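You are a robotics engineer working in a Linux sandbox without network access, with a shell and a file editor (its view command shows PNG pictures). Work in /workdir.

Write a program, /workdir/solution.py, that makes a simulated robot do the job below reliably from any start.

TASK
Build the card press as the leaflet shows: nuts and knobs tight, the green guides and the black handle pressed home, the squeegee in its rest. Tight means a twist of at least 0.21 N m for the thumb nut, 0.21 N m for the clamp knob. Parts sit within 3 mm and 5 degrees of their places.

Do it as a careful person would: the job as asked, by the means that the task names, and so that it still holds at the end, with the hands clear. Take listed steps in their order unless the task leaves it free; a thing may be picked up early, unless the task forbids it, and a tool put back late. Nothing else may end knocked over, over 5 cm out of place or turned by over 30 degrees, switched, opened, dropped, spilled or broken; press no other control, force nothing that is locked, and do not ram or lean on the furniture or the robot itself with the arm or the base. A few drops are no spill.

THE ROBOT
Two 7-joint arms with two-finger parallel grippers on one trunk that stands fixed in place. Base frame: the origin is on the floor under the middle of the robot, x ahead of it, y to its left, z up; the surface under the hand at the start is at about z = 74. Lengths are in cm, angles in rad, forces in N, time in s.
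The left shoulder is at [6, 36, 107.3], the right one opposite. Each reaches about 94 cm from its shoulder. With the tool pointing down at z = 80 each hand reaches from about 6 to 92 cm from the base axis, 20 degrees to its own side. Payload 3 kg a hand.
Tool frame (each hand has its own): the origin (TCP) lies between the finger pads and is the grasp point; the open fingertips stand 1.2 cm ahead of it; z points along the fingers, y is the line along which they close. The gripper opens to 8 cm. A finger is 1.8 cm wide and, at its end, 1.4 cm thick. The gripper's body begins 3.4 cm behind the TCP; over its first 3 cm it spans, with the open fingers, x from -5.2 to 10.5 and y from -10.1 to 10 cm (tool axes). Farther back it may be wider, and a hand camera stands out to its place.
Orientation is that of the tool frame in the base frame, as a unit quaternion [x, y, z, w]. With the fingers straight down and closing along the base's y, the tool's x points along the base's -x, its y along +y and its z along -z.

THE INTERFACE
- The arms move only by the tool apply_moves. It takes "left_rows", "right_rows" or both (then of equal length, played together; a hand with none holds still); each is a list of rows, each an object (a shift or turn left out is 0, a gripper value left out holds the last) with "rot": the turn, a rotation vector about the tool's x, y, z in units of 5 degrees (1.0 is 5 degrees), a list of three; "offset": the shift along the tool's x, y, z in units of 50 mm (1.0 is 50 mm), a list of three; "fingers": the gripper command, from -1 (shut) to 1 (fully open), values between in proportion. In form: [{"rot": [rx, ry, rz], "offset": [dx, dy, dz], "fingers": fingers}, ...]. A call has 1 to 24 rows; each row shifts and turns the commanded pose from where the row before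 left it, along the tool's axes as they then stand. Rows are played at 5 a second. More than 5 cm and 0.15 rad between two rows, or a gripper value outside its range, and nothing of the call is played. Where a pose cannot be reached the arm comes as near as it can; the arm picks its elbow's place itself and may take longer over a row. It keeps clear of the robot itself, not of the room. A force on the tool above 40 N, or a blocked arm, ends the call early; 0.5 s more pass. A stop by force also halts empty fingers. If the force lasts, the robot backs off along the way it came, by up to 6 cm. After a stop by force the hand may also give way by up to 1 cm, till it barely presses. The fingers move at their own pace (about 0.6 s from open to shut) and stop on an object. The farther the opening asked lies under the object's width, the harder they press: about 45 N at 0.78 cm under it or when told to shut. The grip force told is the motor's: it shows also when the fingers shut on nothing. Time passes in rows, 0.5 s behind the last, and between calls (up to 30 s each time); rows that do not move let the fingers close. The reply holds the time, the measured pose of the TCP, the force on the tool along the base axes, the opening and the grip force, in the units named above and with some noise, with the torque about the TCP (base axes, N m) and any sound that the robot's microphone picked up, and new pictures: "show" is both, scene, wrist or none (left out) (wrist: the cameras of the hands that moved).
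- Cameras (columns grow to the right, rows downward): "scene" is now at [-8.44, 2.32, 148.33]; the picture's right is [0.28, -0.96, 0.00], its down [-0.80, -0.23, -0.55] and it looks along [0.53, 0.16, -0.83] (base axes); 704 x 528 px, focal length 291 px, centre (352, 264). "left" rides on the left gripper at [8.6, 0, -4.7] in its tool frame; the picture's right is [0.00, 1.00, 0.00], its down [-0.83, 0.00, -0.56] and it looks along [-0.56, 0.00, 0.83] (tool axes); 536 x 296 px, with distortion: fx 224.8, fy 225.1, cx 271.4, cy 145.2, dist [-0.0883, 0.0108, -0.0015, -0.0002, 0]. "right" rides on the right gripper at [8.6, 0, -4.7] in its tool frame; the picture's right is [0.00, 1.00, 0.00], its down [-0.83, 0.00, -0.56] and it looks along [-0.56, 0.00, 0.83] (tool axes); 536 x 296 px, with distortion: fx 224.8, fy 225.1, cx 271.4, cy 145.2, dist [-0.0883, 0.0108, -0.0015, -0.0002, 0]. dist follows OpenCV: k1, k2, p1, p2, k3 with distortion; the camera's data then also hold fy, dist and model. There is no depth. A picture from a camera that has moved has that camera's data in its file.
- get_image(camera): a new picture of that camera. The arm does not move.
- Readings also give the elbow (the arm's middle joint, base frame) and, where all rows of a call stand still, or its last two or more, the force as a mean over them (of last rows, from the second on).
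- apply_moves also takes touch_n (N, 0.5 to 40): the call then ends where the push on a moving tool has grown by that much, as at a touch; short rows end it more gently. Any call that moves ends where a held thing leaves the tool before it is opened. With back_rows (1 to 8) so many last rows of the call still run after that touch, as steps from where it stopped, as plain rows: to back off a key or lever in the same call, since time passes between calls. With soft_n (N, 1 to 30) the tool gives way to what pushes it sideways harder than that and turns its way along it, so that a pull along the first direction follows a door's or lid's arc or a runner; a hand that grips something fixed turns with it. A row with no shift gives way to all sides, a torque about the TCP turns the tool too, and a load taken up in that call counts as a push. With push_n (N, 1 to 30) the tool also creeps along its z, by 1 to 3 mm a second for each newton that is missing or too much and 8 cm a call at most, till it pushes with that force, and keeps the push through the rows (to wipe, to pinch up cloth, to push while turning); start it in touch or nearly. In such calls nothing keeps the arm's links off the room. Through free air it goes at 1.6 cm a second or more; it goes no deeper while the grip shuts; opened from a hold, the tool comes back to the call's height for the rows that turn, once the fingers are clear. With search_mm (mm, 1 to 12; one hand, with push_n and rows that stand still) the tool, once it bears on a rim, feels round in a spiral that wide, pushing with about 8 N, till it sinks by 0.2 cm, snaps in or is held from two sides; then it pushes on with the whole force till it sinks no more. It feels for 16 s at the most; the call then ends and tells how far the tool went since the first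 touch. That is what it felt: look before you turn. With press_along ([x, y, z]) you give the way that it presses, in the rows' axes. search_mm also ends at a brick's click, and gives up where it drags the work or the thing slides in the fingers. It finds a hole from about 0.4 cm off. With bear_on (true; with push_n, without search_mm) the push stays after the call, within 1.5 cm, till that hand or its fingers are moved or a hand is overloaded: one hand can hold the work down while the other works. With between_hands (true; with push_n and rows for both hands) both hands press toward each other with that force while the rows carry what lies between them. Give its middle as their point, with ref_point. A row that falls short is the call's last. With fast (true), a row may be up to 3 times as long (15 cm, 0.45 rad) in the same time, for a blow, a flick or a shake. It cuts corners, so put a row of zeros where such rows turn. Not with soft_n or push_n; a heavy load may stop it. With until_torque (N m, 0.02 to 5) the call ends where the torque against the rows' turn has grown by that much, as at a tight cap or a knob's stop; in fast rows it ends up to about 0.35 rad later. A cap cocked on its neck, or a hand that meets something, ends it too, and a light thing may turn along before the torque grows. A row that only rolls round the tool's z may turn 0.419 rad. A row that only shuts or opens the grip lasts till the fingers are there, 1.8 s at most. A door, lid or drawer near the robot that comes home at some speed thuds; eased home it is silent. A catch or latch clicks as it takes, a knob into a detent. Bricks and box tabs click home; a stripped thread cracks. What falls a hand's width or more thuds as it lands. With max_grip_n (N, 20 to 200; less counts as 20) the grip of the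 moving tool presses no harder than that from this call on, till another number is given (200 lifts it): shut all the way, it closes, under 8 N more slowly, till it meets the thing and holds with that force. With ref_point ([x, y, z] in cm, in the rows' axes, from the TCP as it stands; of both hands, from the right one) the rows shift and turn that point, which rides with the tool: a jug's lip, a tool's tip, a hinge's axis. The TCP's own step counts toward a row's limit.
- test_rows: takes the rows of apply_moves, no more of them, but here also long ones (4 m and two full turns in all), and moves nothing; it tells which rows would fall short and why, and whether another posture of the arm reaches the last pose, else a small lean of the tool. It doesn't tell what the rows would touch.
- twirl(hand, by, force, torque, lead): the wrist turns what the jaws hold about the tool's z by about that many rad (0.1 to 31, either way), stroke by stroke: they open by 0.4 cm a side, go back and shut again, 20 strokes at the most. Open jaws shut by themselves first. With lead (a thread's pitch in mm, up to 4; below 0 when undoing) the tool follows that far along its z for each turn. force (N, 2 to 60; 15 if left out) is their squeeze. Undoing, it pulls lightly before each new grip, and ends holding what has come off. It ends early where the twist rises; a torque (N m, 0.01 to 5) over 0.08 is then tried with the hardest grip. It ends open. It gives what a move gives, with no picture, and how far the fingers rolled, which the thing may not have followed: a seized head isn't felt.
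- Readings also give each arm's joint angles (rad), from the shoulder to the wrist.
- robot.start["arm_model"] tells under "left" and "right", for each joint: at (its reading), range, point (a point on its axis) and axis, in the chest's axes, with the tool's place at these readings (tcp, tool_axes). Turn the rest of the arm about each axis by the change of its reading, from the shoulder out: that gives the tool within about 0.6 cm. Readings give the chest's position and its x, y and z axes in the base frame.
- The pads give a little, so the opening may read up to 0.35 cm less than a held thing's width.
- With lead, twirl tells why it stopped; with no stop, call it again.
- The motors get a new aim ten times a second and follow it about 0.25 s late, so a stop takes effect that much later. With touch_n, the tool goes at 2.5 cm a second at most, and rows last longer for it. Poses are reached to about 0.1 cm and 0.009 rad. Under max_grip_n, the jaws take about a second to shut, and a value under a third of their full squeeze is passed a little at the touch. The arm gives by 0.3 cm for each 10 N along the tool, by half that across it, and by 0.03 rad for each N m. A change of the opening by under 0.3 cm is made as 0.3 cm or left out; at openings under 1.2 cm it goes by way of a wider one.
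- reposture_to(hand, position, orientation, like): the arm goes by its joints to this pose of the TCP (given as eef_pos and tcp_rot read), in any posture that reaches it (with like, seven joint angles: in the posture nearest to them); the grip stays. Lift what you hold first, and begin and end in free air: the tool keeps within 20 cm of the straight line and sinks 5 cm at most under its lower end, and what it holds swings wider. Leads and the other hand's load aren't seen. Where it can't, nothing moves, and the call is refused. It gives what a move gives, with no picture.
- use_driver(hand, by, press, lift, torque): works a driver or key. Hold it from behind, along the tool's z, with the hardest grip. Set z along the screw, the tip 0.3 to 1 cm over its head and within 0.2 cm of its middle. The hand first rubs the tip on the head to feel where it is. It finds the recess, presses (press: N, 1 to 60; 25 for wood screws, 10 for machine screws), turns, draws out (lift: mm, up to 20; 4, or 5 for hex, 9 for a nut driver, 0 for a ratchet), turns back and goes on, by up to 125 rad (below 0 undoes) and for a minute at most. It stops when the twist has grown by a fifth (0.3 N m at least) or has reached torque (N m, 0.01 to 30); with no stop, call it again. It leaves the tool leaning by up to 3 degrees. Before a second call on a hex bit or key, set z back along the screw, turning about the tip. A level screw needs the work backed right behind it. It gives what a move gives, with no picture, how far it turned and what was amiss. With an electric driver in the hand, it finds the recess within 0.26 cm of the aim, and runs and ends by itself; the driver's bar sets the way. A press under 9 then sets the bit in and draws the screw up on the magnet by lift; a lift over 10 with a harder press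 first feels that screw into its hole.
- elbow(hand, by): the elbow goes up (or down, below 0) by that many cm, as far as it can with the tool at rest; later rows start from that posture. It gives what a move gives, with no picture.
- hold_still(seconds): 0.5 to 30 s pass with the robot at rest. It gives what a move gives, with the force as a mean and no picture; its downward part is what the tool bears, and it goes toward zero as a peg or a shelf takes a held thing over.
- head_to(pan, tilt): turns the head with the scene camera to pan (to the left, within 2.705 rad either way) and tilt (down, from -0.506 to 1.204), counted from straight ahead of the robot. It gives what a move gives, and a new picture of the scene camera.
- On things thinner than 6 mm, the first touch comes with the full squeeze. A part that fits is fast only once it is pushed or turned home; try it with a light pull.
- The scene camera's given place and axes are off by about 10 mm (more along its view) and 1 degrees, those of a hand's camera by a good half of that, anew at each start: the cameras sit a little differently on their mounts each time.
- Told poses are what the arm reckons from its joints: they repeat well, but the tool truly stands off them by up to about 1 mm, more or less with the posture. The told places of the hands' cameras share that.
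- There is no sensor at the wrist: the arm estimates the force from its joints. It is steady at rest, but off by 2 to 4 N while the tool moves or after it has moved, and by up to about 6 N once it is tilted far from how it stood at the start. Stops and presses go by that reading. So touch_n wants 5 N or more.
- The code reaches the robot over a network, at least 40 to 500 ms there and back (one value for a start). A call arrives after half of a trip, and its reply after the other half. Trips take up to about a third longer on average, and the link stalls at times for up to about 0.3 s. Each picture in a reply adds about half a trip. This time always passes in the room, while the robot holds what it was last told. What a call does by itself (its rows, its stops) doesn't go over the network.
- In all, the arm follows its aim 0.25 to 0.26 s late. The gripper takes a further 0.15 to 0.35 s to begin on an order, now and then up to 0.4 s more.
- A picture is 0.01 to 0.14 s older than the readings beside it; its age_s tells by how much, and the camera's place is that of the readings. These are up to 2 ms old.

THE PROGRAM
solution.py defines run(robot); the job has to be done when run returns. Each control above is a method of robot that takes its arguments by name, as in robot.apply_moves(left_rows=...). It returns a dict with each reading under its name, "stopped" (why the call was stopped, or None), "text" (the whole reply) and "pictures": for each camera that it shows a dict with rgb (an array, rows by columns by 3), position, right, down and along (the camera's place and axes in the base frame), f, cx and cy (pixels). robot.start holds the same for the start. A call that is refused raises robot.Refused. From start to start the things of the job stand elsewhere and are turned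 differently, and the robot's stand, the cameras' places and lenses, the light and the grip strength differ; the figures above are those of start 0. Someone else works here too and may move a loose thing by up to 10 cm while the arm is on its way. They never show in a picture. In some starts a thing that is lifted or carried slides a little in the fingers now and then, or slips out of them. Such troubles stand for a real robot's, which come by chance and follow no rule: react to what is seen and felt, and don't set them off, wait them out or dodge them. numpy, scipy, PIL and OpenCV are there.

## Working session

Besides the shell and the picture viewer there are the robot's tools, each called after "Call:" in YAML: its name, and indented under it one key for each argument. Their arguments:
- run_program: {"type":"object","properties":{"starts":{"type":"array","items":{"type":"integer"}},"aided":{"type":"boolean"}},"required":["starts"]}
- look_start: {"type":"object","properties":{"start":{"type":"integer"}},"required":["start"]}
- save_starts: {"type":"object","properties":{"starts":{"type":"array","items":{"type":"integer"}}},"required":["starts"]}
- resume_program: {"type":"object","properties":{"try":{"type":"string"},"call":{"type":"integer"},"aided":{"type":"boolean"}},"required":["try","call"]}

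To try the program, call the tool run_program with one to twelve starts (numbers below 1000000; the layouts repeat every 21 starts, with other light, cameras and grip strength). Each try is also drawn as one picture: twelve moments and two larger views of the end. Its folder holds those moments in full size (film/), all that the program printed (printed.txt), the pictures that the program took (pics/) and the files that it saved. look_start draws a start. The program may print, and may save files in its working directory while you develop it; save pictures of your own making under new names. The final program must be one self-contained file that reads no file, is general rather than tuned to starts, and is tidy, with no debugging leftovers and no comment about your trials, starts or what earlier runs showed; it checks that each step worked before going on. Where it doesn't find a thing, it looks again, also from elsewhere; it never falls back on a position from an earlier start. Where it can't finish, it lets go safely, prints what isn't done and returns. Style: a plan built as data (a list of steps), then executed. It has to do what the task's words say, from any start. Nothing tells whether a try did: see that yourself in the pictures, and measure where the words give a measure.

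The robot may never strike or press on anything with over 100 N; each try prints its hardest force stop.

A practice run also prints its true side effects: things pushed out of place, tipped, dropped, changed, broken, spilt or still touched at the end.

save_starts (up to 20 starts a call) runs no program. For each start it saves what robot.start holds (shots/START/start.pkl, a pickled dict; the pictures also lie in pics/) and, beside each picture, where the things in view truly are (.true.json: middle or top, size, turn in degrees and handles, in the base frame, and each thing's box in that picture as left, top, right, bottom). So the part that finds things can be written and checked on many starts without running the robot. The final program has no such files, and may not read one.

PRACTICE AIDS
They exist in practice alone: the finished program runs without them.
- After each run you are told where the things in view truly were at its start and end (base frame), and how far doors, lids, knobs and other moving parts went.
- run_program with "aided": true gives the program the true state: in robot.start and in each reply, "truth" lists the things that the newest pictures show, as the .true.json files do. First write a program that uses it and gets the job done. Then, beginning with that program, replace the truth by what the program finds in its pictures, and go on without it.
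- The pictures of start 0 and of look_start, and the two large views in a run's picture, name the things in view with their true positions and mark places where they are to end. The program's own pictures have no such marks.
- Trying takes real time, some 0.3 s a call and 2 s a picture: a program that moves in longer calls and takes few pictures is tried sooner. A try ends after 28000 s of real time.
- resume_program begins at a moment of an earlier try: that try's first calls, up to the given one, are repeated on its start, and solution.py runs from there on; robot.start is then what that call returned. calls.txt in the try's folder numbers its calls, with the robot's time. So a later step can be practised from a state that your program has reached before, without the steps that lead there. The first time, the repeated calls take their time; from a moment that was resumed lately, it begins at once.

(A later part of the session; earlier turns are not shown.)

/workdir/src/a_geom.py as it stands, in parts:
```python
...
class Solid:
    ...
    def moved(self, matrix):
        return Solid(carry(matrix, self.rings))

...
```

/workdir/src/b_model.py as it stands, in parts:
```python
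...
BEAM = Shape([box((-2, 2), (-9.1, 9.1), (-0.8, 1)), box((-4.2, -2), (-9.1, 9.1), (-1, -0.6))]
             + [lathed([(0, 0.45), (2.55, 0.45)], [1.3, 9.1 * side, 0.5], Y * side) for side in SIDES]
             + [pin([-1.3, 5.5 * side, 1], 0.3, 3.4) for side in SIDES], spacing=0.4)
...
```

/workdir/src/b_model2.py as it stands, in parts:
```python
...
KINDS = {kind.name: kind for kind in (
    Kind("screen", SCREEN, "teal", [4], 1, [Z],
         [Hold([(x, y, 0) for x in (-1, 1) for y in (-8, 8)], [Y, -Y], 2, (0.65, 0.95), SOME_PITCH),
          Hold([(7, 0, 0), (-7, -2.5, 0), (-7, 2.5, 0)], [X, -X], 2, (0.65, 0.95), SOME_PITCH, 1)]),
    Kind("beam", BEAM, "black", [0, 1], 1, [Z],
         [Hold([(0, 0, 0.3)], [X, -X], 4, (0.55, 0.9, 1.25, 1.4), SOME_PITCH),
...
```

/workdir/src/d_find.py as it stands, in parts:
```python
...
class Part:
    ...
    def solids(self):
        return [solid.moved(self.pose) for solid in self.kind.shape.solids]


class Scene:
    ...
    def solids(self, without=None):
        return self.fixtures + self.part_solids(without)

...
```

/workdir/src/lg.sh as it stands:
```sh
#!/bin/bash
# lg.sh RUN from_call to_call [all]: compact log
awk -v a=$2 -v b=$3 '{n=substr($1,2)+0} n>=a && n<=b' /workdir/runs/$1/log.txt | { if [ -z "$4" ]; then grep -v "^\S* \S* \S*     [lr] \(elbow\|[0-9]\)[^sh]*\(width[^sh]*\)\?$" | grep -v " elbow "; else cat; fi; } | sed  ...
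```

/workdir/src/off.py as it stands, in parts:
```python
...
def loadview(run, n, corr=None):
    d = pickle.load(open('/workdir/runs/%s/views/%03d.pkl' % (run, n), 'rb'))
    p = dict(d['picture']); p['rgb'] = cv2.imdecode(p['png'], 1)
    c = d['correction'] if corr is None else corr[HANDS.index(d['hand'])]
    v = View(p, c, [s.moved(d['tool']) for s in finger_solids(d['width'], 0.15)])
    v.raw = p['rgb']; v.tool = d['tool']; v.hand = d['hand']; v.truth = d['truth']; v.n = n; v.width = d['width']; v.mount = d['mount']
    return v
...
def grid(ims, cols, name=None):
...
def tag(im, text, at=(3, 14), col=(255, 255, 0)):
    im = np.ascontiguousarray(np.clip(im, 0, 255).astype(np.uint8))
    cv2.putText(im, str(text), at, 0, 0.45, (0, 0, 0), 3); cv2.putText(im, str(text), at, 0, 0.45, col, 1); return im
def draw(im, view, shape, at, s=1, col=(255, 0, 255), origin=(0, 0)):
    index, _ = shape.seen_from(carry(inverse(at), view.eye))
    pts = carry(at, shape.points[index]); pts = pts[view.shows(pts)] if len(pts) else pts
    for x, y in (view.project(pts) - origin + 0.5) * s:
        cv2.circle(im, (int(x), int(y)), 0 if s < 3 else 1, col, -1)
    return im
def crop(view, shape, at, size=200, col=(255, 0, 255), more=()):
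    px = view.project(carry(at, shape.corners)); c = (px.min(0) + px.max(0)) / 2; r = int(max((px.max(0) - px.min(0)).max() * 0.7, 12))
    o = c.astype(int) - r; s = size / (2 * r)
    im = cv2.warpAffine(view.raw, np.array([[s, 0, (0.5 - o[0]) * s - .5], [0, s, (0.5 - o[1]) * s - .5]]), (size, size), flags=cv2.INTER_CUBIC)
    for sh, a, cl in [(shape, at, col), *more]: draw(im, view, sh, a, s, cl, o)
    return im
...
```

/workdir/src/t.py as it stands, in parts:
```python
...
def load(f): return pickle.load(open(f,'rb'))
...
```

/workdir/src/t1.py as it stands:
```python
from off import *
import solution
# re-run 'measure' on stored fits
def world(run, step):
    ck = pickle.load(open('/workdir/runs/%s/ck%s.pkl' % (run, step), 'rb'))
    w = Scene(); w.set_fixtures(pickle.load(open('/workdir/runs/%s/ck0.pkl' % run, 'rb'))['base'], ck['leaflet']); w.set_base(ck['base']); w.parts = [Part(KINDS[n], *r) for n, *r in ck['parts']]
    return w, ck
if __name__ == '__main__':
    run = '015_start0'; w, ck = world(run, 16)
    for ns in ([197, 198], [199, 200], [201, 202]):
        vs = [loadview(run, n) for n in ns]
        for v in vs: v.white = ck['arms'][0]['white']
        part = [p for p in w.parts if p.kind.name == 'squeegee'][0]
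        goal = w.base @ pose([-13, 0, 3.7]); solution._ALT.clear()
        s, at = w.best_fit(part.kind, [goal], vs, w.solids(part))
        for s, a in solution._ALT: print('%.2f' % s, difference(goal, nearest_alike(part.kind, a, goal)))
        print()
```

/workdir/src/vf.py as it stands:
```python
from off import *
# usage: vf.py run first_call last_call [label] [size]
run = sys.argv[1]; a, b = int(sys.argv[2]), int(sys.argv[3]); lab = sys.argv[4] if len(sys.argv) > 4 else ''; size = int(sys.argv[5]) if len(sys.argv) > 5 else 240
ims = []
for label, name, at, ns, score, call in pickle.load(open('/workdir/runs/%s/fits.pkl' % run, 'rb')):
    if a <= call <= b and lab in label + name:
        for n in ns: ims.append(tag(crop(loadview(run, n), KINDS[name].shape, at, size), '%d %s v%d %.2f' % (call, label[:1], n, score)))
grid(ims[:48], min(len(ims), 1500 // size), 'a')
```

```bash
cd /workdir/src && export OMP_NUM_THREADS=1 OPENBLAS_NUM_THREADS=1 && cat > t11.py <<'E'
from t1 import *
ims=[]
for run in sys.argv[1:]:
    fits=pickle.load(open('/workdir/runs/%s/fits.pkl'%run,'rb'))
    for step in (12,13,14):
        w,ck=world(run,step)
        calls=[int(l.split()[0][1:]) for l in open('/workdir/runs/%s/log.txt'%run) if '] carrier' in l]
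        c=min(c for c in calls if c>ck['calls']); f=[f for f in fits if f[5]==c][-1]; v=loadview(run,f[3][0])
        beam=[p for p in w.parts if p.kind.name=='beam'][0]
        im=cv2.resize(v.raw,None,fx=1.45,fy=1.45,interpolation=cv2.INTER_CUBIC)
        v.hand_solids+=[s.moved(f[2]) for s in KINDS[f[1]].shape.solids]+[s for p in w.parts if p.seated and p is not beam for s in p.solids()]
        ims.append(tag(draw(im,v,BEAM,beam.pose,1.45,(0,255,255)),run+' %d'%step))
grid(ims,2,'a')
E
python3 t11.py 017_start7 017_start9
```

```text
(no output)
```

View /workdir/v/a.png

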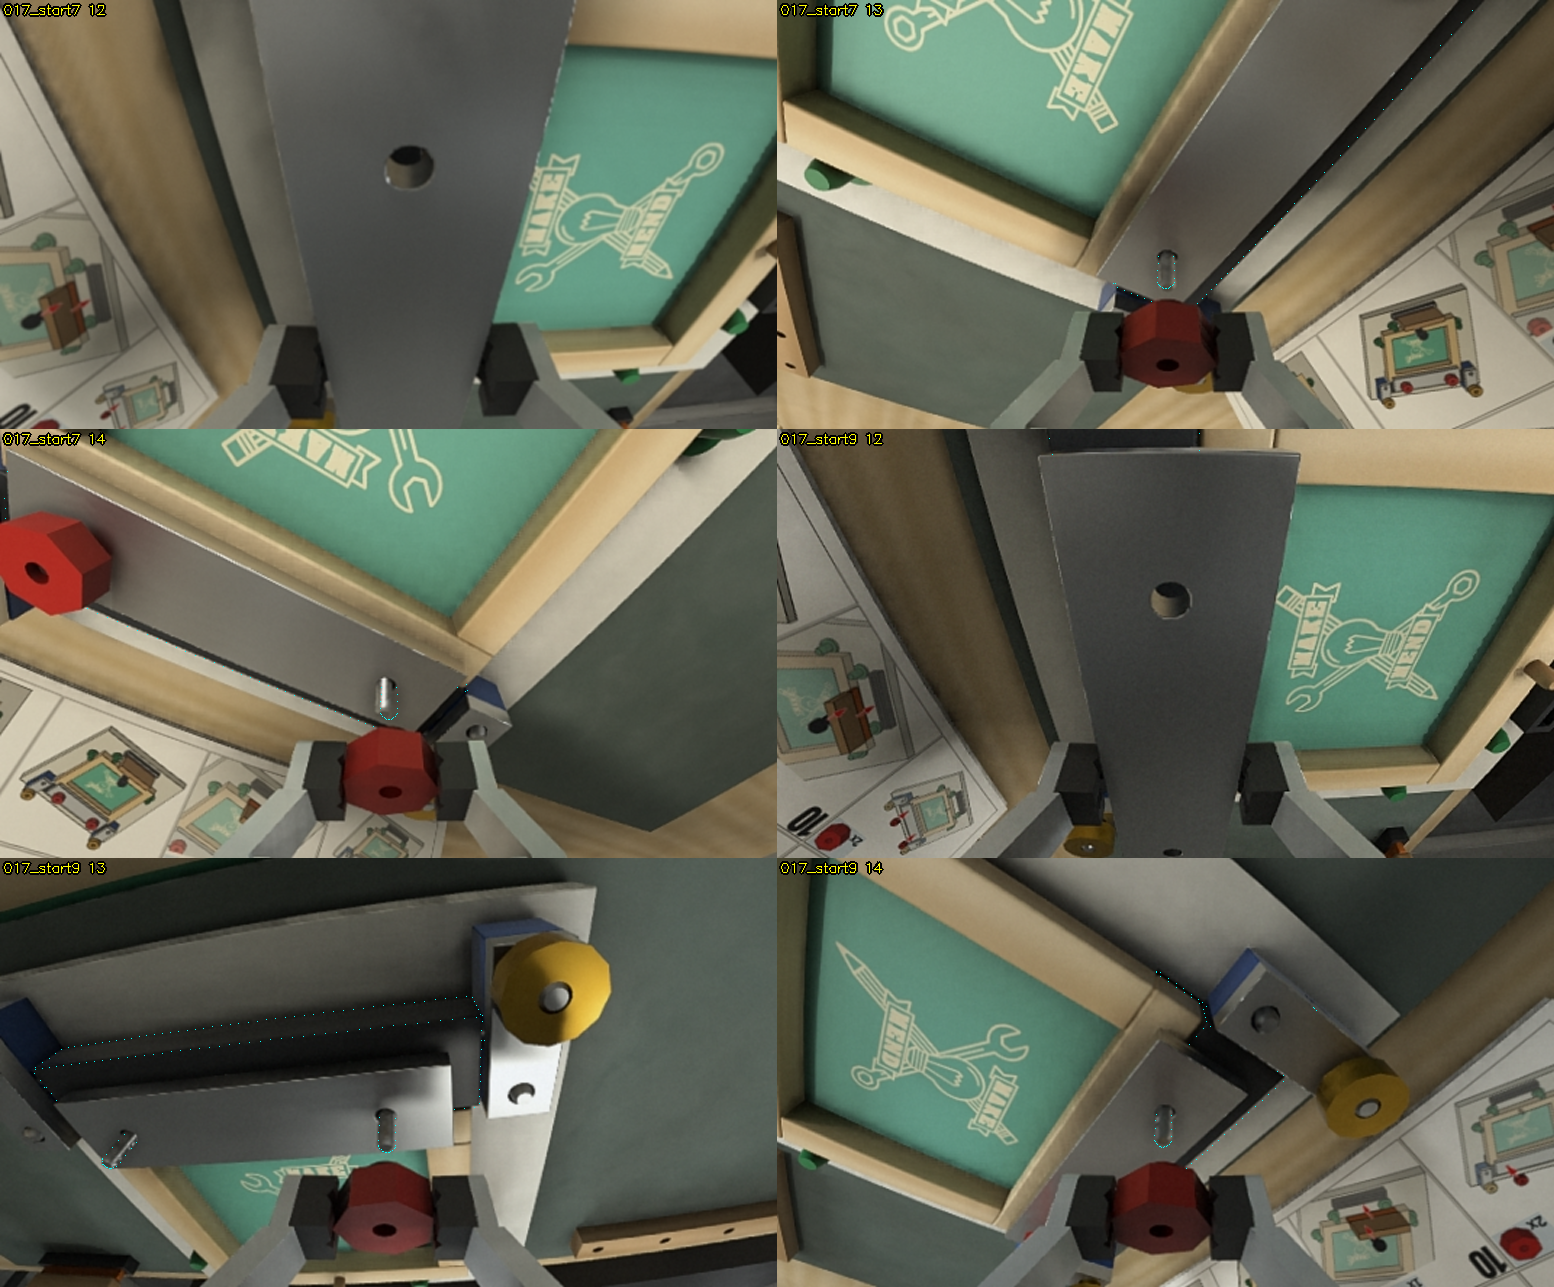

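```bash
cd /workdir/src && export OMP_NUM_THREADS=1 OPENBLAS_NUM_THREADS=1; grep -h "] pressed" ../runs/01[67]_*/log.txt | awk '{print $NF}' | sort | uniq -c; W=200 ./lg.sh 017_start12 153 306 | grep -v "^[0-9]* miss\|keys\|track" | tail -n +6 | awk '/plan/{p=$0;next}{if(p!=""&&$2=="measure")print p; p=""; print}' | sed -e "s/'press_along[^}]*}//" -e 's/ mid .*//'; python3 vf.py 017_start12 166 306 cover 187
```

```text
     10 0
     91 1
157 measure cover 0.74 [0.69 0.69] [ 47.91 -21.95 75.37] tilt 0.0/-150 yaw 5.3 moved [-0.04 0.04 0.16]
157 plan cover [ 47.91 -21.95 75.37] tilt 0.0/-150 yaw 5.3 -> left cost 0.0 direct 0.0 grasp [0. 0. 0.9] off 0 w 2.4 tooltilt 0 yaw 5
159 measure cover 0.77 [0.69 0.68 0.8 ] [ 47.9 -21.95 75.37] tilt 0.0/-170 yaw 5.2 moved [-0. 0. 0.]
159 follow [-0. 0. 0. 0. -0. -0.01]
161 l 6 {'touch_n': 8} [ 47.88 -22. 76.24] e [-0.02 -0.05 -0.03] [-0. 0. -0.1] F [-2. 2. 1.] w 3.83 0
164 grip cover [0.75 0.76 0.33] [-0.02 0.03 0.87] change [ 0.01 -0.02 0. ] [-0.1 -0.3 0.1]
165 l 16 [51.45 5.21 83.96] e [ -2.43 -18.32 0.16] [-0.1 -0.2 2. ] F [-1. -1. -0.] w 0.0 24 stop10: the held thing left the tool
165 SETBACK the left hand did not get there: stop10: the held thing left the tool
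183 found cover 0.47 [67.67 10.61 76.8 ] tilt 9.3/60 yaw 87.8
183 plan cover [67.67 10.61 76.8 ] tilt 9.3/60 yaw 87.8 -> right cost 6.7 direct 1.4 grasp [-0. 0.48 1.32] off 20 w 6.4 tooltilt 18 yaw 0
188 measure cover nothing
188 SETBACK the cover is not where it was
197 found cover 0.4 [56.78 7.48 76.31] tilt 13.2/8 yaw 89.9
205 found cover 0.58 [76.42 -9.25 79.86] tilt 106.9/61 yaw 150.7
205 plan cover [76.42 -9.25 79.86] tilt 106.9/61 yaw 150.7 -> left cost inf direct inf grasp [-0.69 0. 0.58] off 50 w 2.4 tooltilt 101 yaw 102
211 measure cover nothing
211 SETBACK the cover is not where it was
219 found cover 0.53 [57.27 7.03 77.85] tilt 10.5/5 yaw 90.2
219 plan cover [57.27 7.03 77.85] tilt 10.5/5 yaw 90.2 -> left cost inf direct inf grasp [-0.69 0. 0.58] off 50 w 2.4 tooltilt 50 yaw 78
224 measure cover 0.47 [0.44 0.49] [55.9 7.19 78.73] tilt 22.8/1 yaw 89.8 moved [-1.38 0.16 0.88]
224 plan cover [55.9 7.19 78.73] tilt 22.8/1 yaw 89.8 -> right cost 1.8 direct 0.1 grasp [0. 0. 0.9] off 0 w 2.4 tooltilt 23 yaw 90
228 measure cover 0.42 [0.45 0.49 0.2 ] [55.94 7.2 78.61] tilt 22.1/-0 yaw 90.0 moved [ 0.05 0.01 -0.12]
228 follow [ 0.01 -0.09 -0.1 -0.7 -0.45 0.4 ]
230 r 6 {'touch_n': 8} [56.37 7.24 79.41] e [ 0.09 0.04 -0.03] [ 0.2 -0. -0.3] F [ 3. -0. 0.] w 3.76 0
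233 SETBACK the cover is not in the fingers
252 found cover 0.48 [68.1 -1.12 75.81] tilt 68.3/3 yaw 93.3
252 plan cover [68.1 -1.12 75.81] tilt 68.3/3 yaw 93.3 -> left cost 32.6 direct inf grasp [-0. 0.85 0.31] off 70 w 6.4 tooltilt 42 yaw -178
256 measure cover 0.16 [0.09 0.25] [68.36 -1.28 75.07] tilt 90.0/3 yaw 92.8 moved [ 0.26 -0.16 -0.74]
256 SETBACK the cover is not where it was
266 found cover 0.5 [51.7 -2.59 75.94] tilt 77.0/104 yaw -165.4
266 plan cover [51.7 -2.59 75.94] tilt 77.0/104 yaw -165.4 -> left cost inf direct inf grasp [-0.69 0. 0.58] off 50 w 2.4 tooltilt 82 yaw 145
270 measure cover 0.4 [0.68 0.39] [51.68 -2.4 75.99] tilt 71.5/105 yaw -165.4 moved [-0.02 0.19 0.05]
270 rough cover 26.63 left 4.49 [50.03 -4. 76.54] tilt 50.0/-130 yaw -130.0
273 measure cover 0.5 [0.55 0.64 0.51] [51.65 -2.21 76.17] tilt 56.8/105 yaw -165.2 moved [-0.03 0.18 0.18]
273 follow [ -0.02 0.11 0.23 -14.65 0.17 0.17]
273 SETBACK the cover does not lie as it seemed to
291 plan cover [51.65 -2.21 76.17] tilt 56.8/105 yaw -165.2 -> left cost inf direct inf grasp [-0.69 0. 0.58] off 50 w 2.4 tooltilt 69 yaw 150
295 measure cover 0.55 [0.72 0.66] [51.58 -2.19 76.19] tilt 56.4/105 yaw -165.1 moved [-0.06 0.02 0.02]
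295 plan cover [51.58 -2.19 76.19] tilt 56.4/105 yaw -165.1 -> left cost 46.4 direct inf grasp [-0. 1.38 0.24] off 80 w 6.4 tooltilt 44 yaw -75
298 measure cover 0.54 [0.64 0.67 0.64] [51.61 -2.21 76.21] tilt 56.4/105 yaw -165.2 moved [ 0.02 -0.02 0.01]
298 follow [-0.02 0.02 -0.01 0.03 0.08 -0.34]
300 l 6 {'touch_n': 8} [51.96 -3.17 77.21] e [ 0.11 -0.03 -0.01] [ 0.2 -0. -0. ] F [-1. -0. 1.] w 7.11 0
303 grip cover [0.67 0.75 0.74] [-0.06 0.01 1.43] change [-0.1 0.12 -0. ] [-0.3 -0.7 0. ]
303 rest [-0.21 0.01 1.2 ] tilt 90.0/180 yaw -90.1
304 l 10 [38.33 13.89 82.31] e [ 0.86 -1.17 -0.16] [ 1.8 0.5 -1. ] F [ 0. 1. -1.] w 0.0 23 stop10: the held thing left the tool
304 SETBACK the left hand did not get there: stop10: the held thing left the tool
```

View /workdir/v/a.png

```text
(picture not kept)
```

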